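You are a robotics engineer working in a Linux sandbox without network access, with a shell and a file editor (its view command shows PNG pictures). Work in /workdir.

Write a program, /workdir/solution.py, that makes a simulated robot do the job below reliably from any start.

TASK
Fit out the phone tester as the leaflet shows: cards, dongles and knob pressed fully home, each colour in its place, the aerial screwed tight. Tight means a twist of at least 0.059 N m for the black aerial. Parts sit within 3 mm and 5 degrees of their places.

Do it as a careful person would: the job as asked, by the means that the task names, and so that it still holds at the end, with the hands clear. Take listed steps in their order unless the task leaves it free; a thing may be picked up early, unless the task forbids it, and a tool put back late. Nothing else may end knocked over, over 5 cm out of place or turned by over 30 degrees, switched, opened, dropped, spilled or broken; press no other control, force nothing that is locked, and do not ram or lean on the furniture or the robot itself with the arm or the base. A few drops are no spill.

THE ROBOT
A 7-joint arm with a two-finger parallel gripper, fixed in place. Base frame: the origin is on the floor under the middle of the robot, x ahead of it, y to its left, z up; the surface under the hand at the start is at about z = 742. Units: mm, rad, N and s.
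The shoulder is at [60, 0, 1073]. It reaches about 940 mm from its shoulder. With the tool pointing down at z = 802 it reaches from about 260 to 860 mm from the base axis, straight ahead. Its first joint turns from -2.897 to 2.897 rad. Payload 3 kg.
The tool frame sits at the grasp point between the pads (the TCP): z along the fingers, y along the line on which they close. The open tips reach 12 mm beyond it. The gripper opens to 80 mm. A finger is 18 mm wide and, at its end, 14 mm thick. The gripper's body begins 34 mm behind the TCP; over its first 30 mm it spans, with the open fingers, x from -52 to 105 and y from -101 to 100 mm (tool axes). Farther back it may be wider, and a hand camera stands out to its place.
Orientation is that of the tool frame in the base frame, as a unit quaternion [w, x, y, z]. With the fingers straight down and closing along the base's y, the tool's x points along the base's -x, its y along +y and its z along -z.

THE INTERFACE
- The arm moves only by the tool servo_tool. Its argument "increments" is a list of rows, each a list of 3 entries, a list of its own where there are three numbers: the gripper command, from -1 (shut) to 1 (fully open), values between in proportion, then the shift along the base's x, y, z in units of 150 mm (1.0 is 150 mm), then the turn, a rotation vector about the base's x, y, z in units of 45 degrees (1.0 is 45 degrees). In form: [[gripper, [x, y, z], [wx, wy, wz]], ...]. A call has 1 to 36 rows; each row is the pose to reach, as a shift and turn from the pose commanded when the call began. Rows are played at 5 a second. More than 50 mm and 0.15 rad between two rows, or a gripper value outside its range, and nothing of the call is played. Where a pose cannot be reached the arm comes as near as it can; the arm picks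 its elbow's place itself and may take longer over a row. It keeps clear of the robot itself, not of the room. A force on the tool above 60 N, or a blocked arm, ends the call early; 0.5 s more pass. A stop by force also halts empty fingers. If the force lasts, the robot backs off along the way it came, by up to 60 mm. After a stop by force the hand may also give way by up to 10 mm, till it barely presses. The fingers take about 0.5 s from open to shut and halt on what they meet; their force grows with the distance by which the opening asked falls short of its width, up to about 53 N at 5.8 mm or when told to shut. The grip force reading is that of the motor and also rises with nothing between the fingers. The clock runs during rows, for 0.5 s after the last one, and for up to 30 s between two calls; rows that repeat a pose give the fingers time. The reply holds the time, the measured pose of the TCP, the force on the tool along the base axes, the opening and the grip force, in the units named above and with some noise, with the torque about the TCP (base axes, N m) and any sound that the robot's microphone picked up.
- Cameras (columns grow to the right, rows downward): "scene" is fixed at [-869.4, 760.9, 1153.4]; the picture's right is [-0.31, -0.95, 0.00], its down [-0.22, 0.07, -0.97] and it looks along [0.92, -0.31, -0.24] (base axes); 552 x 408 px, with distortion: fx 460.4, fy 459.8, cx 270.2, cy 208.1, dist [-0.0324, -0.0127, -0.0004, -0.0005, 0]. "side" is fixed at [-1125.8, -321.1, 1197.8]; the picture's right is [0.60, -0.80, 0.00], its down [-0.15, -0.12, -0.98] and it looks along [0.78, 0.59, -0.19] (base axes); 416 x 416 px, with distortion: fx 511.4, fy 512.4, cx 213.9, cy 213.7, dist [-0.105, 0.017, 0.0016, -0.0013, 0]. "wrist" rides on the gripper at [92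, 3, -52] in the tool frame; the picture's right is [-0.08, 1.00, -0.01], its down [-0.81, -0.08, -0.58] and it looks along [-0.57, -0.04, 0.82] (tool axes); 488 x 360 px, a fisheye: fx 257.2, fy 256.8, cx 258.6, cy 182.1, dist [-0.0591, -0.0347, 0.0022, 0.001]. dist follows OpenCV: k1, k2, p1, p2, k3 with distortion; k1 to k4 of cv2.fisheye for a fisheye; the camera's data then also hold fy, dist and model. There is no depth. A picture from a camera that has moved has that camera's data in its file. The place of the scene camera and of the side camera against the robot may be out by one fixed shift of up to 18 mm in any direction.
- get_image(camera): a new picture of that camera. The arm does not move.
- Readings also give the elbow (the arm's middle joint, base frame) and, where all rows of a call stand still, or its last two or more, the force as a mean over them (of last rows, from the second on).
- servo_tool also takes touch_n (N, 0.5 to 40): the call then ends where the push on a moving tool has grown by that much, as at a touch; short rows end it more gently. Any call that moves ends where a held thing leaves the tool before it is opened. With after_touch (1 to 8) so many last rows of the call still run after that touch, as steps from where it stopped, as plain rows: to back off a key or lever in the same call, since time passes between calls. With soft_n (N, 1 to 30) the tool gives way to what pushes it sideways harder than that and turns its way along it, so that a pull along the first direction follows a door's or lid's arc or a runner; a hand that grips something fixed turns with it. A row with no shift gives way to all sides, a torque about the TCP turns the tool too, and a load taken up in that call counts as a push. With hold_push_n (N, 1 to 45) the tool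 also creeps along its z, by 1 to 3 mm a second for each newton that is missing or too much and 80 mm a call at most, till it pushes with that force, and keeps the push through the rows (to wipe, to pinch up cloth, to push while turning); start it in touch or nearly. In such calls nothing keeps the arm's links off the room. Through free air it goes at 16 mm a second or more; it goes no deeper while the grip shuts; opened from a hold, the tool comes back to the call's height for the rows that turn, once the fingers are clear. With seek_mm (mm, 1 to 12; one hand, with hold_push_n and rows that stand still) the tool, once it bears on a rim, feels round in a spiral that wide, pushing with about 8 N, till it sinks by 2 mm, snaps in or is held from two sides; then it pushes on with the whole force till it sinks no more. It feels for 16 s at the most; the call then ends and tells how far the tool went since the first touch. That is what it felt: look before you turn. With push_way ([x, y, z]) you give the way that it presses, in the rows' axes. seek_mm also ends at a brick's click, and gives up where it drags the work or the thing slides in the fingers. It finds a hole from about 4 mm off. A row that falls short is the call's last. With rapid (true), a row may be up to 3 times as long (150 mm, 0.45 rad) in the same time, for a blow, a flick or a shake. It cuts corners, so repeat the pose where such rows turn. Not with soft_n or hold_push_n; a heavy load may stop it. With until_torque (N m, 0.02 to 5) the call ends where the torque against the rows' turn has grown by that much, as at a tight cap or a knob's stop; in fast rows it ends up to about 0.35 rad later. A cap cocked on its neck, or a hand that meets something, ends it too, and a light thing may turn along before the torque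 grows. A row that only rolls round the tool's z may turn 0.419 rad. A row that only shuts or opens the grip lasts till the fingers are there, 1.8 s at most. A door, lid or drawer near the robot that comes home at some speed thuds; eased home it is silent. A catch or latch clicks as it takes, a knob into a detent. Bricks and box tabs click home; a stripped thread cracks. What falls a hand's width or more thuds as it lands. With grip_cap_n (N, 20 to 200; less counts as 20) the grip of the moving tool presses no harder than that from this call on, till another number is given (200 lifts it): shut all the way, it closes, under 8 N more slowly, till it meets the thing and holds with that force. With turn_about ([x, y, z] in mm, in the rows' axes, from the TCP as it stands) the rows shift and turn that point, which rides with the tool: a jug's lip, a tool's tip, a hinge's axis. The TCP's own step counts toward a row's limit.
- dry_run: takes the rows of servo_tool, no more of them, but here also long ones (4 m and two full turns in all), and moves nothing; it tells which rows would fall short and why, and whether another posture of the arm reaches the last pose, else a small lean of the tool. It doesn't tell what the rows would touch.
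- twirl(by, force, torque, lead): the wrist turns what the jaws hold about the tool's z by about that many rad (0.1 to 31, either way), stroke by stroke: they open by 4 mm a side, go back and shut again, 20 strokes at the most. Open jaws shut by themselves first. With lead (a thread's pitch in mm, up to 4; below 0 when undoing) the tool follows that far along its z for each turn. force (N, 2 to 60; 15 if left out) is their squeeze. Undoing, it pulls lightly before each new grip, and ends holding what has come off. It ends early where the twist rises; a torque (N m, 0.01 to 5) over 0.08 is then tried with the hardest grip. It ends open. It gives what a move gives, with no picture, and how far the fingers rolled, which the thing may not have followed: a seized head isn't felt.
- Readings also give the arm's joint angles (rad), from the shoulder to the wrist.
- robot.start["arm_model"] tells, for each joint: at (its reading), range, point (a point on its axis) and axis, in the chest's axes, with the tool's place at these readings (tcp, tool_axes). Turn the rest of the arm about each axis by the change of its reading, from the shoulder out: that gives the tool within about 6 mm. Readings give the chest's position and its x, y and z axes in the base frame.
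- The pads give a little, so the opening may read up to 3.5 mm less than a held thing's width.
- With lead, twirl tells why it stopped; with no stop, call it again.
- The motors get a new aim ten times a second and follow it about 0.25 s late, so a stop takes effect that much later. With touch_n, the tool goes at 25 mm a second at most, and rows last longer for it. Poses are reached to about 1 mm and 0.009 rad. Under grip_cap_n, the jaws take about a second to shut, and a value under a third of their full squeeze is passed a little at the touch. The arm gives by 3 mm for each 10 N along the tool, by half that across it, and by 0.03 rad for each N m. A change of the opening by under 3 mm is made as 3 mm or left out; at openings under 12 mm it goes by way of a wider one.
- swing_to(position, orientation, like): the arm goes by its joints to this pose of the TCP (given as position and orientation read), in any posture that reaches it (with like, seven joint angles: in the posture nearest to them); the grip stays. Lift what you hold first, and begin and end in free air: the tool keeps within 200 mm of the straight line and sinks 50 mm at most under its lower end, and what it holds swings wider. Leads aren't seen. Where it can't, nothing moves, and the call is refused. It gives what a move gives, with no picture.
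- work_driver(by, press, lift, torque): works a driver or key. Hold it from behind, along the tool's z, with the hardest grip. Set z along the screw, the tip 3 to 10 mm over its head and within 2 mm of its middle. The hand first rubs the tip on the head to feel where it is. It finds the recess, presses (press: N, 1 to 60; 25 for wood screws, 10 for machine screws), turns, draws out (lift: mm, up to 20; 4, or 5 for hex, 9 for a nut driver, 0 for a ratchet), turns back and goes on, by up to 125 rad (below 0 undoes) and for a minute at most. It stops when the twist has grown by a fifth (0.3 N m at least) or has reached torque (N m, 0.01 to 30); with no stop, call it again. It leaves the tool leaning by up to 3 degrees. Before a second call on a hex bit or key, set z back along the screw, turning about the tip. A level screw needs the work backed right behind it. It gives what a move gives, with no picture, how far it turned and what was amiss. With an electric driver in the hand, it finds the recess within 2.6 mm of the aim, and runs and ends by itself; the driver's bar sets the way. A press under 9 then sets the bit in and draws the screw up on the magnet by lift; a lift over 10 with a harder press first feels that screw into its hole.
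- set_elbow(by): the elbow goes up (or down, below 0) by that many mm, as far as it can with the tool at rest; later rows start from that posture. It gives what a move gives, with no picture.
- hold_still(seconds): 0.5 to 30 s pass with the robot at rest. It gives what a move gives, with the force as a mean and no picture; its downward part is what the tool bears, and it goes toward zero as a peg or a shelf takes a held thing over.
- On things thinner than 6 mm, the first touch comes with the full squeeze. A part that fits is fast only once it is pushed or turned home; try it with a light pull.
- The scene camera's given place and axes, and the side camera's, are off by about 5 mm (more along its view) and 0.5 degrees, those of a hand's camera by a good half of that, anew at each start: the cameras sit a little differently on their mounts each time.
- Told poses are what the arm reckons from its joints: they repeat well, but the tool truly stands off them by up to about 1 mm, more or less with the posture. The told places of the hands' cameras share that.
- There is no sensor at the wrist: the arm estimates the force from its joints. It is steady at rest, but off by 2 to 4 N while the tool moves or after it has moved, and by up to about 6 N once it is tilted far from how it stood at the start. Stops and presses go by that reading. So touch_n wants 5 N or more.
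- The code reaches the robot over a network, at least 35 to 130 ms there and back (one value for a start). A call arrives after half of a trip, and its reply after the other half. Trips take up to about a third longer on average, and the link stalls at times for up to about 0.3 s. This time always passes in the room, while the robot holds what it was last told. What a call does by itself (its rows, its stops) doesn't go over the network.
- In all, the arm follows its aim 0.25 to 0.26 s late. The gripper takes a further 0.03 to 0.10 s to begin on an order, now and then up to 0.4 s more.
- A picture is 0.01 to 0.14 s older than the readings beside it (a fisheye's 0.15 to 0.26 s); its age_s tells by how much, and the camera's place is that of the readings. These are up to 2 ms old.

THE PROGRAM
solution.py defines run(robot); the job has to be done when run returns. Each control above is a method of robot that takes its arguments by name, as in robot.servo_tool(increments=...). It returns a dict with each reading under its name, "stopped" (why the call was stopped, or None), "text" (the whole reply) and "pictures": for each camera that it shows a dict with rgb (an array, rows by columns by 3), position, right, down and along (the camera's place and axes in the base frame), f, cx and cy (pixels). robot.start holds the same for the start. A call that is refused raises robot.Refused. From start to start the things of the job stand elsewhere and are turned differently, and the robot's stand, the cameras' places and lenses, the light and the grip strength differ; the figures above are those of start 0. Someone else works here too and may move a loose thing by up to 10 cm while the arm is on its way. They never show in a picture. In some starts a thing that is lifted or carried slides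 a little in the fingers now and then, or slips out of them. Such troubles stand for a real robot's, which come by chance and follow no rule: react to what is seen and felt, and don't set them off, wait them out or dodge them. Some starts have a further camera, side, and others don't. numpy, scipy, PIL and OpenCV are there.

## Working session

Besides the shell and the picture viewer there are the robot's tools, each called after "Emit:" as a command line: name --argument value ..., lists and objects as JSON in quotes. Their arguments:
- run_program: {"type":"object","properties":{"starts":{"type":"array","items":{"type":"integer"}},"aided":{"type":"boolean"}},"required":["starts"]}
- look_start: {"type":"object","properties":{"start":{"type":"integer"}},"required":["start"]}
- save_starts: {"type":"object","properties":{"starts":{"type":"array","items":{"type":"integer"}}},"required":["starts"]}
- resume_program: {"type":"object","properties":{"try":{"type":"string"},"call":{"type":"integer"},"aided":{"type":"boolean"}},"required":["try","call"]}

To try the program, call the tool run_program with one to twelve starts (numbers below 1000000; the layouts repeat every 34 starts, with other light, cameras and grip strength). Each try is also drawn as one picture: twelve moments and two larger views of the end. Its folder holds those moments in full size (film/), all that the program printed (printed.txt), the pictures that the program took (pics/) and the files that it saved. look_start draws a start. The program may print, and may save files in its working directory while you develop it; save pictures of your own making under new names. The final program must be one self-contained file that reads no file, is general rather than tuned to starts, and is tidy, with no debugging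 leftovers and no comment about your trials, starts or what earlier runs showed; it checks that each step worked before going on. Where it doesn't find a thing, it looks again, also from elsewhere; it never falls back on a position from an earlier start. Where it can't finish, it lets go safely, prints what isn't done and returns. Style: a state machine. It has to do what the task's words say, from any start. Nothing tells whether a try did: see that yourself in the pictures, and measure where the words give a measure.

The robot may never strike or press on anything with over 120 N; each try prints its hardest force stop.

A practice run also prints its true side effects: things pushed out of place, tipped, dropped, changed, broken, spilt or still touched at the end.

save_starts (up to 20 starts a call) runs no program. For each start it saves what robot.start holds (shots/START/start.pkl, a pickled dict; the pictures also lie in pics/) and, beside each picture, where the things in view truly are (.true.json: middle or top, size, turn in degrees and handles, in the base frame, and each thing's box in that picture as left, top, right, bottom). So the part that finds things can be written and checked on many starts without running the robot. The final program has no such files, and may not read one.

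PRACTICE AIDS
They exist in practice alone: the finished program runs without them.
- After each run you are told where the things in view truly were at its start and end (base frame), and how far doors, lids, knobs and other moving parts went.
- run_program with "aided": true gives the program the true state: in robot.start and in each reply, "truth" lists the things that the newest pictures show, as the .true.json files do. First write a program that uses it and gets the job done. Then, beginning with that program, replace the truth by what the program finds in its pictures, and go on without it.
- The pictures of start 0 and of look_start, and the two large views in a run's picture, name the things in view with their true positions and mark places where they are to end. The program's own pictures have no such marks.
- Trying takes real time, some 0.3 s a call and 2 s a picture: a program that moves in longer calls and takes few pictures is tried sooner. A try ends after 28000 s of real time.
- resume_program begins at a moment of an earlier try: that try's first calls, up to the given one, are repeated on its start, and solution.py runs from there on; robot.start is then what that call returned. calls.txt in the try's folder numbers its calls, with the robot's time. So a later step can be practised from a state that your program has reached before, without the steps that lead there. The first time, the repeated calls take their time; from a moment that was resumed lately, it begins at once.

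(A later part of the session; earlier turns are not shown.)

```bash
cd /workdir; ls; wc -l src/*
```

```text
dev
mont.py
pics
runs
shots
solution.py
src
start0
summ.py
summ2.py
v
   28 src/00_head.py
  245 src/10_geometry.py
  141 src/20_models.py
  261 src/30_vision.py
  226 src/40_finders.py
  133 src/50_arm.py
  135 src/60_plan.py
  175 src/70_job.py
 1344 total
```

```bash
cd /workdir; cat src/00_head.py src/10_geometry.py src/20_models.py
```

```text
"""Fits out the phone tester as its leaflet shows: cards, dongles, knob, aerial.

Everything is found with the wrist camera, by fitting the outlines of simple solids to the
pictures. A state machine (class Job, at the end) takes the parts one by one, and checks each
step by sight, force, depth or sound. Units: mm, rad, N and s.
"""
import itertools
from collections import Counter
from dataclasses import dataclass, replace
from enum import Enum, auto
from functools import lru_cache
from typing import Callable

import cv2
import numpy as np
from scipy.ndimage import gaussian_filter
from scipy.optimize import linear_sum_assignment
from scipy.spatial.transform import Rotation

UP = np.array([0.0, 0.0, 1.0])
QUARTER = np.pi / 2
DEG = np.pi / 180


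class Setback(Exception):
    """A step did not work out."""


# ---------------------------------------------------------------------------------------------
# Geometry
# ---------------------------------------------------------------------------------------------

def rotation(vector):
    return cv2.Rodrigues(np.array(vector, float))[0]


def rotation_vector(axes):
    return Rotation.from_matrix(axes).as_rotvec()


def wrap(angle):
    return (angle + np.pi) % (2 * np.pi) - np.pi


def length(vectors):
    return np.linalg.norm(vectors, axis=-1)


def unit(vectors):
    return vectors / (length(vectors)[..., None] + 1e-9)


def towards(heading):
    return np.stack([np.cos(heading), np.sin(heading), np.zeros_like(heading)], axis=-1)


def bearing(vector):
    return float(np.arctan2(vector[1], vector[0]))


def swing(start, end):
    """The rotation vector of the shortest turn from one direction to another."""
    across = np.cross(start, end)
    return unit(across) * np.arctan2(length(across), np.dot(start, end))


@dataclass(frozen=True, eq=False)
class Pose:
    """A frame. Coordinates in it are nominal ones, which its scale turns into mm."""
    origin: np.ndarray
    axes: np.ndarray
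    scale: float = 1.0

    @staticmethod
    def level(origin, yaw=0.0, scale=1.0):
        return Pose(np.array(origin, float), rotation(yaw * UP), scale)

    @property
    def yaw(self):
        return bearing(self.axes[:, 0])

    @property
    def tilt(self):
        return length(swing(UP, self.axes[:, 2])) if self.axes[2, 2] > -0.99 else np.pi

    def world(self, points):
        return self.origin + self.scale * np.asarray(points, float) @ self.axes.T

    def local(self, points):
        return (points - self.origin) @ self.axes / self.scale

    def child(self, offset=(0, 0, 0), yaw=0.0):
        return Pose(self.world(offset), self.axes @ rotation(yaw * UP), self.scale)

    def shifted(self, shift):
        return replace(self, origin=self.origin + shift)

    def raised(self, height):
        return self.shifted(height * UP)

    def turned(self, vector, about):
        turn = rotation(vector)
        return Pose(about + turn @ (self.origin - about), turn @ self.axes, self.scale)

    def nudged(self, step):
        """Moved by (shift, rotation vector, growth), all in its own axes."""
        return Pose(self.origin + self.axes @ step[:3], self.axes @ rotation(step[3:6]),
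                    self.scale * (1 + step[6]))

    def carrying(self, inner):
        """The pose of something that is given in this frame."""
        return Pose(self.origin + self.axes @ inner.origin, self.axes @ inner.axes, inner.scale)

    def holder(self, inner):
        """The frame within which this pose is inner."""
        axes = self.axes @ inner.axes.T
        return Pose(self.origin - axes @ inner.origin, axes)

    def within(self, outer):
        """This pose, given in another frame."""
        return Pose((self.origin - outer.origin) @ outer.axes, outer.axes.T @ self.axes, self.scale)


@dataclass(frozen=True, eq=False)
class Edges:
    """Points on edges. tone weighs the colour step from outside to inside; zero takes any."""
    points: np.ndarray
    along: np.ndarray
    outward: np.ndarray
    tone: np.ndarray

    @staticmethod
    def of(points, along, outward, tone):
        return Edges(*(np.broadcast_to(np.asarray(column, float), np.shape(points))
                       for column in (points, along, outward, tone)))

    @staticmethod
    def line(start, end, outward, tone, spacing):
        start, end = np.array(start, float), np.array(end, float)
        count = int(np.clip(length(end - start) / spacing, 2, 24))
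        shares = np.arange(1, count + 1)[:, None] / (count + 1)
        return Edges.of(start + shares * (end - start), unit(end - start), outward, tone)

    @staticmethod
    def polygon(corners, height, tone, spacing):
        """A level polygon whose corners run anticlockwise."""
        corners = [np.array([x, y, height], float) for x, y in corners]
        return Edges.join(Edges.line(a, b, unit(np.cross(b - a, UP)), tone, spacing)
                          for a, b in zip(corners, corners[1:] + corners[:1]))

    @staticmethod
    def join(several):
        columns = zip(*((e.points, e.along, e.outward, e.tone) for e in several))
        return Edges(*(np.vstack(column) for column in columns))

    def only(self, keep):
        return Edges(self.points[keep], self.along[keep], self.outward[keep], self.tone[keep])


ANY_TONE = (0, 0, 0)
DARKER = (-0.4, -0.4, -0.2)
BLUER = (-1.6, 0, 2.0)


def rectangle(x, y, width, depth):
    return [(x + i * width / 2, y + j * depth / 2) for i, j in ((-1, -1), (1, -1), (1, 1), (-1, 1))]


class Box:
    def __init__(self, xs, ys, zs):
        self.low, self.high = np.sort(np.array([xs, ys, zs], float), axis=1).T
        self.middle, self.half = (self.low + self.high) / 2, (self.high - self.low) / 2
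        self.corners = np.array(list(itertools.product(xs, ys, zs)), float)

    @staticmethod
    def upright(width, depth, foot, top, x=0.0, y=0.0):
        return Box((x - width / 2, x + width / 2), (y - depth / 2, y + depth / 2), (foot, top))

    def distance(self, points):
        beyond = np.abs(points - self.middle) - self.half
        return length(np.maximum(beyond, 0)) + np.minimum(beyond.max(axis=-1), 0)

    def surface(self, spacing):
        ticks = [np.linspace(a, b, int((b - a) / spacing) + 2) for a, b in zip(self.low, self.high)]
        points = np.stack(np.meshgrid(*ticks), axis=-1).reshape(-1, 3)
        return points[self.distance(points) > -1e-6]

    def entry(self, eye, rays, margin=0.0):
        """The multiple of each ray at which it meets the box; infinite if it misses."""
        rays = rays + 1e-9
        first, second = (self.low - margin - eye) / rays, (self.high + margin - eye) / rays
        enter, leave = np.minimum(first, second).max(-1), np.maximum(first, second).min(-1)
        return np.where((enter < leave) & (leave > 0), enter, np.inf)

    def hides(self, eye, points, margin):
        return self.entry(eye, points - eye, margin) < 1

    def outline(self, eye, tone=ANY_TONE, spacing=2.5):
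        lines, basis = [], np.eye(3)
        for axis, i, j in itertools.product(range(3), (-1, 1), (-1, 1)):
            one, other = i * basis[axis - 1], j * basis[axis - 2]
            middle = self.middle + (one + other) * self.half
            if ((eye - middle) @ one > 0) != ((eye - middle) @ other > 0):
                half = basis[axis] * self.half
                lines.append(Edges.line(middle - half, middle + half, one + other, tone, spacing))
        return Edges.join(lines)


class Cylinder(Box):
    """An upright cylinder, which may taper. It hides what its bounding box hides."""

    def __init__(self, radius, foot, top, top_radius=None):
        super().__init__((-radius, radius), (-radius, radius), (foot, top))
        self.ends = ((radius, foot), (top_radius or radius, top))

    def surface(self, spacing):
        ring = towards(np.arange(12) * np.pi / 6)
        foot, top = (radius * ring + height * UP for radius, height in self.ends)
        return np.linspace(foot, top, int(2 * self.half[2] / spacing) + 2).reshape(-1, 3)

    def outline(self, eye, tone=ANY_TONE, spacing=2.5):
        lines = []
        for (radius, height), face in zip(self.ends, (-1, 1)):
            ring = towards(np.arange(0, 2 * np.pi, spacing / radius))
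            ring = ring[(ring @ eye > radius) != (face * (eye[2] - height) > 0)]
            lines.append(Edges.of(radius * ring + height * UP, np.cross(UP, ring),
                                  ring + face * UP, tone))
        if length(eye[:2]) > 2 * self.half[0]:
            for side in (-1, 1):
                out = towards(bearing(eye) + side * np.arccos(self.half[0] / length(eye[:2])))
                foot, top = (radius * out + height * UP for radius, height in self.ends)
                lines.append(Edges.line(foot, top, out, tone, spacing))
        return Edges.join(lines)


@dataclass(frozen=True, eq=False)
class Body:
    """Solids at a pose."""
    pose: Pose
    solids: tuple

    def corners(self):
        return self.pose.world(np.vstack([solid.corners for solid in self.solids]))

    def surface(self, spacing=5.0):
        return self.pose.world(np.vstack([solid.surface(spacing) for solid in self.solids]))

    def distance(self, points):
        points = self.pose.local(points)
        return self.pose.scale * np.min([solid.distance(points) for solid in self.solids], axis=0)

    def entry(self, eye, rays, margin=0.0):
        eye, rays = self.pose.local(eye), rays @ self.pose.axes / self.pose.scale
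        return np.min([solid.entry(eye, rays, margin) for solid in self.solids], axis=0)

    def hides(self, eye, points):
        return self.entry(eye, points - eye, 1.5) < 1


def outline_of(solids, tone=ANY_TONE, spacing=2.5):
    """A function that gives the outline of these solids as an eye sees it."""
    def outline(eye):
        lines = []
        for solid in solids:
            edges = solid.outline(eye, tone, spacing)
            for other in solids:
                if other is not solid:
                    edges = edges.only(~other.hides(eye, edges.points, 0.2))
            lines.append(edges)
        return Edges.join(lines)
    return outline


# ---------------------------------------------------------------------------------------------
# The things of the job at their nominal size. Each frame has its origin under the thing's middle.
# ---------------------------------------------------------------------------------------------

ROUGH_BENCH_HEIGHT = 742.0

# The tester: x runs along its rows of sockets, y from the dongles' row to the cards' row.
BOARD = 26.2
BOARD_SIZE = (192.0, 122.0)
COLUMNS = (-76.0, -40.0, -4.0, 32.0)
CARD_ROW, DONGLE_ROW = 30.0, -34.0
SHAFT, STUD = (74.0, -30.0), (74.0, 36.0)
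CARD_SOCKETS = tuple(Box.upright(9.2, 37.7, BOARD, BOARD + 9.4, x, CARD_ROW) for x in COLUMNS)
USB_SOCKETS = tuple(Box.upright(11.2, 18.7, BOARD, BOARD + 10.2, x, DONGLE_ROW) for x in COLUMNS)
TESTER = (Box.upright(200, 130, 0, BOARD), Box.upright(240, 24, 0, 5),
          Box.upright(118, 38, 0, BOARD + 9.4, -22, CARD_ROW),
          Box.upright(120, 19, 0, BOARD + 10.2, -22, DONGLE_ROW),
          Box.upright(8, 8, 0, BOARD + 16.5, *SHAFT), Box.upright(8, 8, 0, BOARD + 15, *STUD))

# The racks: y runs along the row of seats.
SEATS = (-69.0, -23.0, 23.0, 69.0)
CARD_RACK = (Box.upright(55.7, 183.6, 0, 24.3),)
DONGLE_RACK = (Box.upright(39.7, 183.5, 0, 16.5),)

# The leaflet: x runs along its foot; its drawings are given on the leaning sheet.
LEAFLET_SLOPE = 60 * DEG
SHEET = (Box((-224, 224), (0, 325), (-2, 0)),)
PLAN_MIDDLE, PLAN_SCALE = (134.75, 73.5), 0.6
DARK_DRAWINGS = (rectangle(*PLAN_MIDDLE, 119.5, 78),
                 [(-99, 81), (-99, 69), (1, 23), (46, 66), (46, 78), (-55, 122)],
                 [(-212, 218), (-142, 188), (-112, 215), (-112, 223), (-177, 252)])


# Colours as they look where paper is (235, 235, 235).
CARD_COLOURS = {"green": (53, 105, 70), "red": (140, 56, 58),
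                "black": (52, 53, 55), "blue": (58, 84, 145)}
DONGLE_COLOURS = {"yellow": (200, 172, 60), "orange": (198, 104, 54),
                  "white": (215, 215, 210), "purple": (98, 66, 140)}
BLACK, WHITE, GOLD, STEEL = (45, 45, 46), (215, 215, 205), (175, 130, 50), (170, 172, 180)


@dataclass(frozen=True, eq=False)
class Kind:
    """A kind of part. It stands along z, and is widest along x; a card's tab is at +x."""
    name: str
    solids: tuple
    paints: tuple        # of the solids; None is the part's own colour
    outline: Callable
    grip: float          # height of the grasp point over the foot of a part that stands,
    fallen_grips: tuple  # and of one that has fallen over
    widths: tuple        # between the jaws, when they close along y and along x
    turns: int           # in so many equal turns it fits its place
    rest: float          # height of its foot over the bench where it waits,
    mouth: float         # where it first meets its place on the tester,
    home: float          # and where it is fully home
    rack: tuple = ()

    @property
    def top(self):
        return self.solids[0].high[2]

    @property
    def middle(self):
        return self.top / 2 * UP

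    @property
    def is_round(self):
        return self.widths[0] == self.widths[1]


def ring(radius, height, tone, count):
    ways = towards(np.linspace(0, 2 * np.pi, count, endpoint=False))
    return Edges.of(radius * ways + height * UP, np.cross(UP, ways), ways, tone)


def knob_outline(_eye):
    """The knob's side mirrors the bench, but its top is bluer."""
    return ring(10.2, 15.7, BLUER, 30)


CARD_SOLIDS = (Box.upright(40.2, 6.9, 39.3, 48.8), Box((13.3, 20.2), (-3.7, 3.7), (38, 49.6)),
               Box.upright(39.4, 1.6, 9, 39.3), Box.upright(30, 1.6, 0, 9))
DONGLE_SOLIDS = (Box.upright(17.5, 8.2, 10.8, 48.9), Box.upright(12, 4.5, 0, 10.8))
AERIAL_SOLIDS = (Cylinder(4.6, 31, 77, 3.8), Cylinder(5.7, 9, 31), Cylinder(6.8, 0, 9))

CARD = Kind("card", CARD_SOLIDS, (None, WHITE, None, GOLD), outline_of(CARD_SOLIDS),
            grip=44.5, fallen_grips=(44,), widths=(7, 40), turns=1,
            rest=4.3, mouth=BOARD + 9.4, home=BOARD + 1, rack=CARD_RACK)
DONGLE = Kind("dongle", DONGLE_SOLIDS, (None, STEEL), outline_of(DONGLE_SOLIDS),
              grip=43, fallen_grips=(38, 28), widths=(9, 18), turns=2,
              rest=6.5, mouth=BOARD + 10.2, home=BOARD + 1, rack=DONGLE_RACK)
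KNOB = Kind("knob", (Cylinder(11, 0, 16),), (STEEL,), knob_outline,
            grip=17.5, fallen_grips=(11,), widths=(21.5, 21.5), turns=24,
            rest=0, mouth=BOARD + 16.5, home=BOARD + 4.5)
AERIAL = Kind("aerial", AERIAL_SOLIDS, (BLACK, BLACK, GOLD), outline_of(AERIAL_SOLIDS[:2], DARKER),
              grip=68, fallen_grips=(42, 56, 68), widths=(8.5, 8.5), turns=24,
              rest=5, mouth=BOARD + 15, home=BOARD + 6)
THREAD_START = BOARD + 8.8
THREAD_PITCH = 0.7


def top_rim(box, tone, spacing):
    return Edges.polygon(rectangle(*box.middle[:2], *2 * box.half[:2]), box.high[2], tone, spacing)


def tester_outline(eye):
    """The blue board has little red in it, and more blue than its chips."""
    lines = [Edges.polygon(rectangle(0, 0, *BOARD_SIZE), BOARD, (-1, 0, 0), 9)]
    for x, slot, usb in zip(COLUMNS, CARD_SOCKETS, USB_SOCKETS):
        rim = top_rim(slot, (1, 0, 0), 3)
        lines += [rim.only(((eye - rim.points) * rim.outward).sum(axis=1) < 0),
                  top_rim(usb, (1, 0, 0), 3),
                  Edges.polygon(rectangle(x + 14.8, 3.8, 12.6, 12.5), BOARD, (1, 0, -1), 4)]
    edges = Edges.join(lines)
    covered = np.any([box.hides(eye, edges.points, 1) for box in CARD_SOCKETS + USB_SOCKETS], axis=0)
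    return edges.only(~covered | (edges.points[:, 2] > BOARD + 1))


def sheet_of(leaflet):
    return replace(leaflet, axes=leaflet.axes @ rotation((LEAFLET_SLOPE, 0, 0)))


def leaflet_outline(_eye):
    flat = Edges.join(Edges.polygon(corners, 0, DARKER, 6) for corners in DARK_DRAWINGS)
    lean = rotation((LEAFLET_SLOPE, 0, 0)).T
    return Edges(flat.points @ lean, flat.along @ lean, flat.outward @ lean, flat.tone)


@lru_cache
def fingers(opening):
    inner = opening / 2
    steps = (((0, 14), (-6, 11.5)), ((3, 20), (-14, -6)), ((3, 26), (-36, -14)))
    return tuple(Box((-9.5, 9.5), side * (inner + np.array(ys)), zs)
                 for side in (-1, 1) for ys, zs in steps)


PALM = (Box((-22, 22), (-97, 97), (-42, -35)), Box((-32, 32), (-101, 101), (-100, -41)))
WRIST = (Box((-52, 0), (-101, 101), (-100, -45)), Box((-58, 58), (-58, 58), (-260, -100)))
FOREARM = (Box((-300, 55), (-130, 130), (-60, 60)),)
```

```bash
cd /workdir; cat src/30_vision.py src/40_finders.py
```

```text
# ---------------------------------------------------------------------------------------------
# Pictures, and the fitting of outlines to them
# ---------------------------------------------------------------------------------------------

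def tool_pose(reading):
    w, x, y, z = reading["orientation"]
    return Pose(np.array(reading["position"], float), Rotation.from_quat([x, y, z, w]).as_matrix())


def told_camera(picture):
    axes = np.array([picture["right"], picture["down"], picture["along"]], float).T
    return Pose(np.array(picture["position"], float), Rotation.from_matrix(axes).as_matrix())


def blurred(image, sigma):
    return cv2.GaussianBlur(image, (0, 0), sigma)


def sample(image, pixels):
    """The image's values at these (column, row) places, which form a table."""
    return cv2.remap(image, np.ascontiguousarray(pixels, np.float32), None, cv2.INTER_LINEAR)


class Mount:
    """How far the wrist camera sits off its told place, as a step for Pose.nudged."""

    def __init__(self):
        self.error = np.zeros(7)


class View:
    """A picture of the wrist camera, with the hand as it stood."""

    def __init__(self, picture, tool, opening, mount):
        self.rgb = np.asarray(picture["rgb"], np.float32)
        self.told, self.tool, self.mount = told_camera(picture), tool, mount
        self.focal = np.array([picture["f"], picture.get("fy", picture["f"])])
        self.centre = np.array([picture["cx"], picture["cy"]])
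        self.lens = np.append(np.asarray(picture["dist"], float)[3::-1], 1.0)
        self.hand = Body(tool, fingers(opening) + PALM)
        lit = cv2.findNonZero((blurred(self.rgb.max(axis=2), 1.5) > 30).astype(np.uint8))
        field = np.zeros(self.rgb.shape[:2], np.float32)
        if lit is not None:
            cv2.fillConvexPoly(field, cv2.convexHull(lit), 1.0)
        self.field = cv2.erode(field, np.ones((9, 9)), borderValue=0)

    @property
    def camera(self):
        return self.told.nudged(self.mount.error)

    @property
    def eye(self):
        return self.camera.origin

    def project(self, points):
        points = self.camera.local(points)
        angle = np.arctan2(length(points[..., :2]), points[..., 2])
        radius = angle * np.polyval(self.lens, np.minimum(angle, 1.2) ** 2)
        return self.centre + self.focal * unit(points[..., :2]) * radius[..., None]

    def rays(self):
        """The direction in which each pixel looks."""
        offsets = (np.dstack(np.indices(self.field.shape)[::-1]) - self.centre) / self.focal
        angles = np.linspace(0, 1.2, 200)
        angle = np.interp(length(offsets), angles * np.polyval(self.lens, angles ** 2), angles)
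        return np.dstack([unit(offsets) * np.sin(angle)[..., None], np.cos(angle)]) @ self.camera.axes.T

    def sees(self, points, screens=()):
        pixels = self.project(points)
        seen = sample(self.field, pixels if pixels.ndim == 3 else pixels[None]) > 0.5
        seen = seen.reshape(points.shape[:-1])
        for body in (self.hand, *screens):
            seen[seen] = ~body.hides(self.eye, points[seen])
        return seen

    def colours(self, points):
        """The colours at a list or a table of points."""
        pixels = self.project(points)
        return sample(self.rgb, pixels if pixels.ndim == 3 else pixels[None]).reshape(points.shape)


def edge_strength(step, tone):
    """How well colour steps from outside to inside agree with the tones that are expected."""
    return np.where(tone.any(axis=-1), (step * tone).sum(axis=-1), length(step) / 1.5)


class Trace:
    """The visible part of an outline in one view, and the picture's edges next to it."""
    FAINT = 6.0

    def __init__(self, view, pose, outline, screens=()):
        edges = outline(pose.local(view.eye))
        self.view, self.edges = view, edges.only(view.sees(pose.world(edges.points), screens))
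        self.pixels = self.project(pose)
        along = unit(self.project(pose, 0.2 * self.edges.along) - self.pixels)
        outward = self.project(pose, 0.2 * self.edges.outward) - self.pixels
        normals = along[:, ::-1] * (-1, 1)
        self.normals = normals * np.sign((normals * outward).sum(axis=1))[:, None]
        self.targets, self.found = self.pixels, np.zeros(len(self.pixels), bool)

    def project(self, pose, offset=0.0):
        return self.view.project(pose.world(self.edges.points + offset))

    def scores(self, pose, steps, blur):
        """How much edge the outline lies on after each of these steps."""
        thin = slice(None, None, len(self.pixels) // 120 + 1)
        slopes = np.array([self.project(pose.nudged(1e-3 * way)) - self.project(pose)
                           for way in np.eye(7)])[:, thin] / 1e-3
        pixels = self.project(pose)[thin] + np.tensordot(steps, slopes, 1)
        image, across = blurred(self.view.rgb, blur), (blur + 0.3) * self.normals[thin]
        step = sample(image, pixels - across) - sample(image, pixels + across)
        strength = edge_strength(step, self.edges.tone[thin])
        return (strength / (np.abs(strength) + 25) * sample(self.view.field, pixels)).sum(axis=1)

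    def snap(self, reach):
        """Finds the best edge within reach (px) of each point."""
        offsets = np.arange(-reach - 1, reach + 1.01, 0.25)
        lines = self.pixels[:, None] + offsets[:, None] * self.normals[:, None]
        along = (self.normals[:, ::-1] * (-1, 1))[:, None]
        profile = sum(sample(self.view.rgb, lines + k * along) for k in (-1, 0, 1)) / 3
        strength = edge_strength(profile[:, :-6] - profile[:, 6:], self.edges.tone[:, None])
        before, here, after = strength[:, :-2], strength[:, 1:-1], strength[:, 2:]
        offsets = offsets[4:-4]
        peaks = np.where((here >= before) & (here > after) & (here > self.FAINT), here, 0)
        best = np.arange(len(peaks)), (peaks / (1 + (2 * offsets / reach) ** 2)).argmax(axis=1)
        bend = np.minimum(before[best] - 2 * here[best] + after[best], -1e-6)
        offset = offsets[best[1]] + np.clip(0.125 * (before[best] - after[best]) / bend, -0.2, 0.2)
        self.targets, self.found = self.pixels + offset[:, None] * self.normals, peaks[best] > 0
        return self

    def misses(self, pose):
        return ((self.project(pose) - self.targets) * self.normals).sum(axis=1)[self.found]


def doubt(x=0.0, y=0.0, z=0.0, roll=0.0, pitch=0.0, yaw=0.0, size=0.0):
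    """How far a pose may be out, in its own axes; angles in degrees."""
    return np.array([x, y, z, roll * DEG, pitch * DEG, yaw * DEG, size])


def robust_step(misses, spread, tolerance):
    """The step that makes misses(step) small, given the spread that is expected of it."""
    ways = np.diag(spread)[spread > 0]
    amounts = np.zeros(len(ways))
    for _ in range(5):
        now = misses(amounts @ ways)
        slopes = np.array([misses(amounts @ ways + 0.01 * way) - now for way in ways]) / 0.01
        weighted = slopes * 2 / (1 + (now / tolerance) ** 2)
        amounts -= np.linalg.solve(weighted @ slopes.T + np.eye(len(ways)), weighted @ now + amounts)
    return amounts @ ways


@dataclass(eq=False)
class Fit:
    pose: Pose
    traces: list

    @property
    def support(self):
        """The share of the visible outline that lies on edges of the pictures."""
        hits = sum((np.abs(trace.misses(self.pose)) < 1).sum() for trace in self.traces)
        return hits / max(sum(len(trace.pixels) for trace in self.traces), 15)


def traces_of(views, pose, outline, screens):
    traces = (Trace(view, pose, outline, screens) for view in views)
    return [trace for trace in traces if len(trace.pixels)]


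def search(views, guess, outline, spread, screens=()):
    """The step from the guess at which the outline lies best, by a search that narrows."""
    traces = traces_of(views, guess, outline, screens)
    draws, best = np.random.default_rng(0), np.zeros((1, 7))
    for width, blur in ((2.2, 2.0), (0.7, 1.5), (0.3, 1.0), (0.12, 0.7)):
        tries = best[draws.integers(len(best), size=2500)] + draws.uniform(-width, width, (2500, 7))
        tries = np.vstack([best, tries]) * (spread > 0)
        score = sum(trace.scores(guess, tries * spread, blur) for trace in traces)
        best = tries[np.argsort(0.2 * length(tries) ** 2 - score)[:25]]
    return best[0] * spread


def fit(views, guess, outline, spread, screens=(), wide=False):
    """Fits an outline to the views. wide: the guess may be out by more than a few pixels."""
    pose = guess.nudged(search(views, guess, outline, spread, screens)) if wide else guess
    start = pose
    for reach in (3.5, 2.5, 1.5):
        traces = [trace.snap(reach) for trace in traces_of(views, pose, outline, screens)]
        if traces:
            pose = start.nudged(robust_step(
                lambda step: np.concatenate([t.misses(start.nudged(step)) for t in traces]),
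                spread, reach / 4))
    return Fit(pose, traces)


def best_fit(fits):
    return max(fits, key=lambda found: found.support)


def calibrate(traces, tester, mount):
    """Corrects the camera's mount from traces of the tester, and gives the tester's pose."""
    def misses(step):
        mount.error = step[7:]
        return np.concatenate([trace.misses(tester.nudged(step[:7])) for trace in traces])

    spread = np.concatenate([doubt(20, 20, 20, yaw=5, size=0.1), doubt(1, 1, 1, 0.12, 0.12, 0.12)])
    step = robust_step(misses, spread, 0.7)
    mount.error = step[7:]
    return tester.nudged(step[:7])


class Chart:
    """A grid of points on a plane, on which views can be laid out true to scale."""

    def __init__(self, pose, half_width, half_depth, cell):
        xs, ys = (np.arange(-half, half + cell / 2, cell) for half in (half_width, half_depth))
        self.pose, self.cell = pose, cell
        self.points = pose.world(np.stack([*np.meshgrid(xs, ys), np.zeros((len(ys), len(xs)))], -1))

    def stencil(self, patches, yaw, size):
        """Draws (corners, value) patches about their origin; gives the drawing and its extent."""
        turn = size * rotation(yaw * UP)[:2, :2] / self.cell
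        outlines = [np.array(corners) @ turn.T for corners, _ in patches]
        half = np.ceil(np.abs(np.vstack(outlines)).max(axis=0)).astype(int) + 1
        drawing, extent = np.zeros((2, *(2 * half[::-1] + 1)), np.float32)
        for corners, (_, value) in zip(outlines, patches):
            corners = [np.round(16 * (corners + half)).astype(np.int32)]
            cv2.fillPoly(drawing, corners, float(value), shift=4)
            cv2.fillPoly(extent, corners, 1.0, shift=4)
        return drawing, extent

    def likeness(self, image, seen, patches, yaw=0.0, size=1.0):
        """The correlation of the seen image with the patches, placed at each point."""
        def summed(values, weights):
            return cv2.filter2D(values, -1, weights, borderType=cv2.BORDER_CONSTANT)

        drawing, extent = self.stencil(patches, yaw, size)
        seen = seen.astype(np.float32)
        image = image.astype(np.float32) * seen
        count = np.maximum(summed(seen, extent), 1)
        mean, drawn = summed(image, extent) / count, summed(seen, drawing) / count
        variance = np.maximum(summed(image ** 2, extent) / count - mean ** 2, 0) + 50
        drawn_variance = np.maximum(summed(seen, drawing ** 2) / count - drawn ** 2, 0) + 0.01
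        match = (summed(image, drawing) / count - mean * drawn) / np.sqrt(variance * drawn_variance)
        return match * np.minimum(1.25 * count / extent.sum(), 1)

    def peak(self, scores, yaw=0.0, size=1.0):
        """The best score and the level pose that it stands for."""
        cell = np.unravel_index(scores.argmax(), scores.shape)
        return scores[cell], Pose.level(self.points[cell], self.pose.yaw + yaw, self.pose.scale * size)

    def peaks(self, scores, count, apart):
        """The cells and poses of the best few scores that stand so far apart."""
        for _ in range(count):
            cell = np.unravel_index(scores.argmax(), scores.shape)
            scores = np.where(length(self.points - self.points[cell]) < apart, -np.inf, scores)
            yield cell, replace(self.pose, origin=self.points[cell])


def best_of(scored):
    return max(scored, key=lambda entry: entry[0])


# ---------------------------------------------------------------------------------------------
# Finding the things
# ---------------------------------------------------------------------------------------------

def spot_tester(view):
    """A rough pose of the tester, a dark board with two rows of pale sockets, or None."""
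    camera = view.camera
    level = ROUGH_BENCH_HEIGHT + BOARD + 5
    middle = camera.origin + camera.axes[:, 2] * (level - camera.origin[2]) / camera.axes[2, 2]
    chart = Chart(Pose.level(middle), 510, 510, 3)
    red, seen = blurred(view.colours(chart.points)[..., 0], 0.9), view.sees(chart.points)
    case = [(rectangle(0, 0, 235, 165), 1), (rectangle(0, 0, *BOARD_SIZE), 0)]
    sockets = [(rectangle(0, 0, 176, 108), 0)] + [
        (rectangle(*box.middle[:2], *2 * box.half[:2]), 1) for box in CARD_SOCKETS + USB_SOCKETS]
    _, rough = best_of(chart.peak(chart.likeness(red, seen, case, yaw) / 2
                                  + chart.likeness(red, seen, sockets, yaw), yaw)
                       for yaw in np.arange(0, 360, 7.5) * DEG)
    pitch = COLUMNS[1] - COLUMNS[0]
    found = best_fit(fit([view], rough.child((shift, 0, -BOARD - 5), turn), tester_outline,
                         doubt(7, 6, 5, yaw=3, size=0.05), wide=True)
                     for shift in (-pitch, 0, pitch) for turn in (0, np.pi))
    return found.pose if found.support > 0.8 else None


def find_rack(views, tester, kind, screens):
    """The fit of the dark block in which parts of this kind stand."""
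    width, depth, height = 2 * kind.rack[0].half
    patches = [(rectangle(0, 0, width + 24, depth + 24), 1), (rectangle(0, 0, width, depth), 0)]
    chart = Chart(tester.child((0, 0, height - 4)), 380, 260, 3)
    seen = np.array([view.sees(chart.points, screens) for view in views])
    shades = np.array([view.colours(chart.points).min(axis=2) for view in views])
    shade = (shades * seen).sum(axis=0) / np.maximum(seen.sum(axis=0), 1)
    yaws = np.arange(-90, 90, 5) * DEG
    scores = np.array([chart.likeness(shade, seen.any(axis=0), patches, yaw) for yaw in yaws])
    fits = []
    for cell, rough in chart.peaks(scores.max(axis=0), 5, 40):
        rough = rough.child((0, 0, 4 - height), yaws[scores.argmax(axis=0)[cell]])
        parts = [Body(rough.child((0, y, kind.rest)), kind.solids) for y in SEATS]
        fits.append(fit(views, rough, outline_of(kind.rack, DARKER, 5), doubt(4, 4, yaw=2),
                        screens + parts, wide=True))
    return best_fit(fits)


def find_leaflet(view, tester):
    """The fit of the leaflet, which stands behind the tester, by its dark drawings."""
    patches = [(rectangle(0, 145, 440, 270), 1)] + [(corners, 0) for corners in DARK_DRAWINGS]
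    bench, scored = tester.origin[2], []
    for back, yaw in itertools.product(range(60, 286, 25), np.arange(-24, 25, 8) * DEG):
        stand = replace(tester, scale=1.0).child((0, back, 0), yaw)
        chart = Chart(sheet_of(stand).child((0, 138, 0)), 420, 156, 6)
        shade, seen = view.colours(chart.points).mean(axis=2), view.sees(chart.points)
        on_bench = np.abs(chart.points[..., 2] - bench) < 16
        scored += [chart.peak(chart.likeness(shade, seen, patches, 0, size) * on_bench, 0, size)
                   for size in (0.85, 0.93, 1.01, 1.09)]
    _, rough = best_of(scored)
    stretch = (bench - view.eye[2]) / (rough.origin[2] - view.eye[2])
    rough = Pose(view.eye + stretch * (rough.origin - view.eye), rough.axes, rough.scale * stretch)
    return fit([view], rough, leaflet_outline, doubt(5, 5, 1, yaw=3, size=0.03), wide=True)


def disc_scores(views, chart, radius, tone, screens):
    """For each point of a chart, how well the views agree on a disc of this tone there."""
    total, weight = 0.0, 16.0
    for view in views:
        image = blurred(view.colours(chart.points) @ np.float32(tone), 0.7)
        seen = view.sees(chart.points, screens)
        for way in towards(np.arange(0, 360, 22.5) * DEG)[:, :2] / chart.cell:
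            inner, outer = (np.round(way * (radius + side)).astype(int) for side in (-2, 2))
            step = np.roll(image, inner, (0, 1)) - np.roll(image, outer, (0, 1))
            counts = np.roll(seen, outer, (0, 1))
            total, weight = total + counts * step / (np.abs(step) + 10), weight + counts
    return total / weight


def find_knob(views, tester, screens):
    """The fit of the knob, standing on the bench."""
    chart = Chart(tester.child(KNOB.top * UP), 420, 300, 1.5)
    scores = disc_scores(views, chart, 10.2, BLUER, screens)
    return best_fit(fit(views, rough.child(-KNOB.top * UP), KNOB.outline, doubt(2, 2), screens)
                    for _, rough in chart.peaks(scores, 3, 15))


def find_aerial(views, tester, screens):
    """The fit of the aerial, a dark rod, upright on its stand."""
    charts = [Chart(tester.child(height * UP), 400, 280, 2.5) for height in (25, 40, 55, 70)]
    scores = sum(disc_scores(views, chart, 5.5, DARKER, screens) for chart in charts)
    return best_fit(fit(views, rough.child((AERIAL.rest - 25) * UP), AERIAL.outline, doubt(2, 2),
                        screens, wide=True) for _, rough in charts[0].peaks(scores, 3, 15))


COLOUR_BINS = (40, 40, 20)


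def colour_bins(rgb):
    """Sorts colours by their redness, blueness and brightness."""
    red, green, blue = np.moveaxis(np.log(rgb + 20), -1, 0)
    bins = (14 * (red - green) + 18, 14 * (blue - green) + 22, 2.5 * (red + green + blue) - 23)
    return np.ravel_multi_index([values.astype(int) for values in bins], COLOUR_BINS, mode="clip")


def colour_odds(bins):
    """The logarithm of how common each colour is among these."""
    counts = np.bincount(bins, minlength=np.prod(COLOUR_BINS)).reshape(COLOUR_BINS)
    return np.log(gaussian_filter(counts / len(bins), 0.6).ravel() + 2e-4)


def paint_odds(colour, draws):
    """The colour odds of a paint, in any shade and with some sheen."""
    shade, sheen = draws.uniform(0.45, 1.35, (4000, 1)), 50 * draws.uniform(size=(4000, 1)) ** 3 - 6
    return colour_odds(colour_bins(np.clip(colour * shade * draws.normal(1, 0.05, (4000, 3)) + sheen, 0, 255)))


class Hull:
    """For each cell of a block over the bench, the evidence that each of some paints fills it:
    that all views show that paint there, rather than what is known to lie behind."""
    HEIGHT = 120.0

    def __init__(self, views, bench, half_width, cell, paints, bodies):
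        self.cell, self.corner = cell, bench - (half_width, half_width, 2 * cell)
        across = int(2 * half_width / cell)
        self.shape = (across, across, int(self.HEIGHT / cell))
        self.points = self.corner + cell * np.stack(np.indices(self.shape), -1).reshape(across, -1, 3)
        odds = [paint_odds(paint, np.random.default_rng(0)) for paint in paints]
        total, weight = -0.5, 0.5
        for view in views:
            evidence, depth = self.evidence(view, bench[2], odds, bodies)
            pixels = view.project(self.points)
            seen = length(self.points - view.eye) < sample(depth, pixels) + cell / 2
            total = total + np.array([sample(image, pixels) * seen for image in evidence])
            weight = weight + seen
        self.values = (total / weight).reshape(len(paints), -1)

    @staticmethod
    def evidence(view, bench_height, odds, bodies):
        """For each paint, a picture of the evidence for it; and how far each pixel sees."""
        rays, bins = view.rays(), colour_bins(blurred(view.rgb, 0.6))
        depths = np.array([(bench_height - view.eye[2]) / np.minimum(rays[..., 2], -0.01)]
                          + [body.entry(view.eye, rays) for body in bodies])
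        free = (view.field > 0) & np.isinf(view.hand.entry(view.eye, rays, 1.5))
        behind, usual = depths.argmin(axis=0), np.zeros(bins.shape)
        for thing in np.unique(behind[free]):
            shown = free & (behind == thing)
            usual[shown] = colour_odds(bins[shown])[bins[shown]]
        return ([np.float32(np.clip(paint[bins] - usual, -2.5, 1.5)) for paint in odds],
                np.float32(depths.min(axis=0) * free))

    def score(self, points, paints):
        cells = np.moveaxis(np.round((points - self.corner) / self.cell).astype(int), -1, 0)
        return self.values[paints, np.ravel_multi_index(cells, self.shape, mode="clip")].mean(axis=-1)

    def best_pose(self, kind, size):
        """The best score and pose for a part whose solids have the paints, by breeding poses."""
        draws = np.random.default_rng(0)
        samples = [solid.middle + solid.half * draws.uniform(-0.85, 0.85, (int(3 * length(solid.half)), 3))
                   for solid in kind.solids]
        paints = np.repeat(np.arange(len(samples)), [len(some) for some in samples])
        offsets = size * (np.vstack(samples) - kind.middle)
        likely = np.argsort(-gaussian_filter(self.values[0].reshape(self.shape), 1).ravel())[:1500]
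        middles, turns = self.points.reshape(-1, 3)[likely], Rotation.random(1500, random_state=0)
        for shake, keep in zip(np.geomspace(8, 0.3, 12), np.geomspace(800, 20, 12).astype(int)):
            parents = draws.integers(len(middles), size=6000)
            flips = np.eye(12, 3)[draws.integers(12, size=6000)] * np.pi
            middles = middles[parents] + draws.normal(0, shake, (6000, 3))
            turns = (turns[parents] * Rotation.from_rotvec(flips)
                     * Rotation.from_rotvec(draws.normal(0, shake / 20, (6000, 3))))
            scores = self.score(middles[:, None] + offsets @ turns.inv().as_matrix(), paints)
            best = np.argsort(-scores)[:keep]
            middles, turns = middles[best], turns[best]
        return scores.max(), Pose(middles[0], turns[0].as_matrix(), size).child(-kind.middle)


def lattice(xs, ys, zs):
    """Points that fill a block, given by its extent along each axis."""
    ticks = [np.unique(np.linspace(np.min(span), np.max(span), 5)) for span in (xs, ys, zs)]
    return np.stack(np.meshgrid(*ticks), axis=-1).reshape(-1, 3)


def colour_at(views, points, screens=()):
    colours = np.vstack([view.colours(points)[view.sees(points, screens)] for view in views])
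    if len(colours) < 5:
        raise Setback("a colour could not be seen")
    return np.median(colours, axis=0)


def name_colours(colours, white, palette):
    """Gives each colour its own name from the palette."""
    def features(rgb):
        logs = np.log(np.array(rgb, float) + 15)
        brightness = logs.mean(axis=1, keepdims=True)
        return np.hstack([logs - brightness, 0.5 * (brightness - brightness.mean())])

    cost = length(features(235 * np.array(colours) / white)[:, None]
                  - features(list(palette.values()))) ** 2
    rows, names = linear_sum_assignment(cost)
    if cost[rows, names].sum() > 0.55 * cost.mean() * len(rows):
        raise Setback("the colours could not be told apart")
    return [list(palette)[name] for name in names]


def tab_turn(views, card, height, screens=()):
    """0 if the white tab is at the +x end of this card's top, else half a turn."""
    ends = [colour_at(views, card.child(yaw=turn).world(lattice((15.5, 18.5), (-1.5, 1.5), height)),
                      screens).min() for turn in (0, np.pi)]
    return 0.0 if ends[0] > ends[1] else np.pi


def read_plan(view, leaflet):
    """From the leaflet's view from above: the paper's white, (colour, turn) of the card in each
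    column, and the colour of the dongle in each column."""
    sheet = sheet_of(leaflet)
    plan = replace(sheet.child((*PLAN_MIDDLE, 0)), scale=sheet.scale * PLAN_SCALE)
    border = Edges.polygon(rectangle(0, 0, 199, 130), 0, DARKER, 8)
    found = fit([view], plan, lambda _eye: border, doubt(2, 2, 2, yaw=0.5), wide=True)
    if found.support < 0.6:
        raise Setback("the leaflet's view from above was not found")
    plan = found.pose
    white = colour_at([view], plan.world(lattice((-80, 80), (-88, -74), 0)))
    cards = [plan.child((x, CARD_ROW, 0), QUARTER) for x in COLUMNS]
    bars = [colour_at([view], card.world(lattice((-10, 10), (-1, 1), 0))) for card in cards]
    caps = [colour_at([view], plan.child((x, DONGLE_ROW, 0)).world(lattice((-2, 2), (-5, 5), 0)))
            for x in COLUMNS]
    turns = [QUARTER + tab_turn([view], card, 0) for card in cards]
    return (white, list(zip(name_colours(bars, white, CARD_COLOURS), turns)),
            name_colours(caps, white, DONGLE_COLOURS))
```

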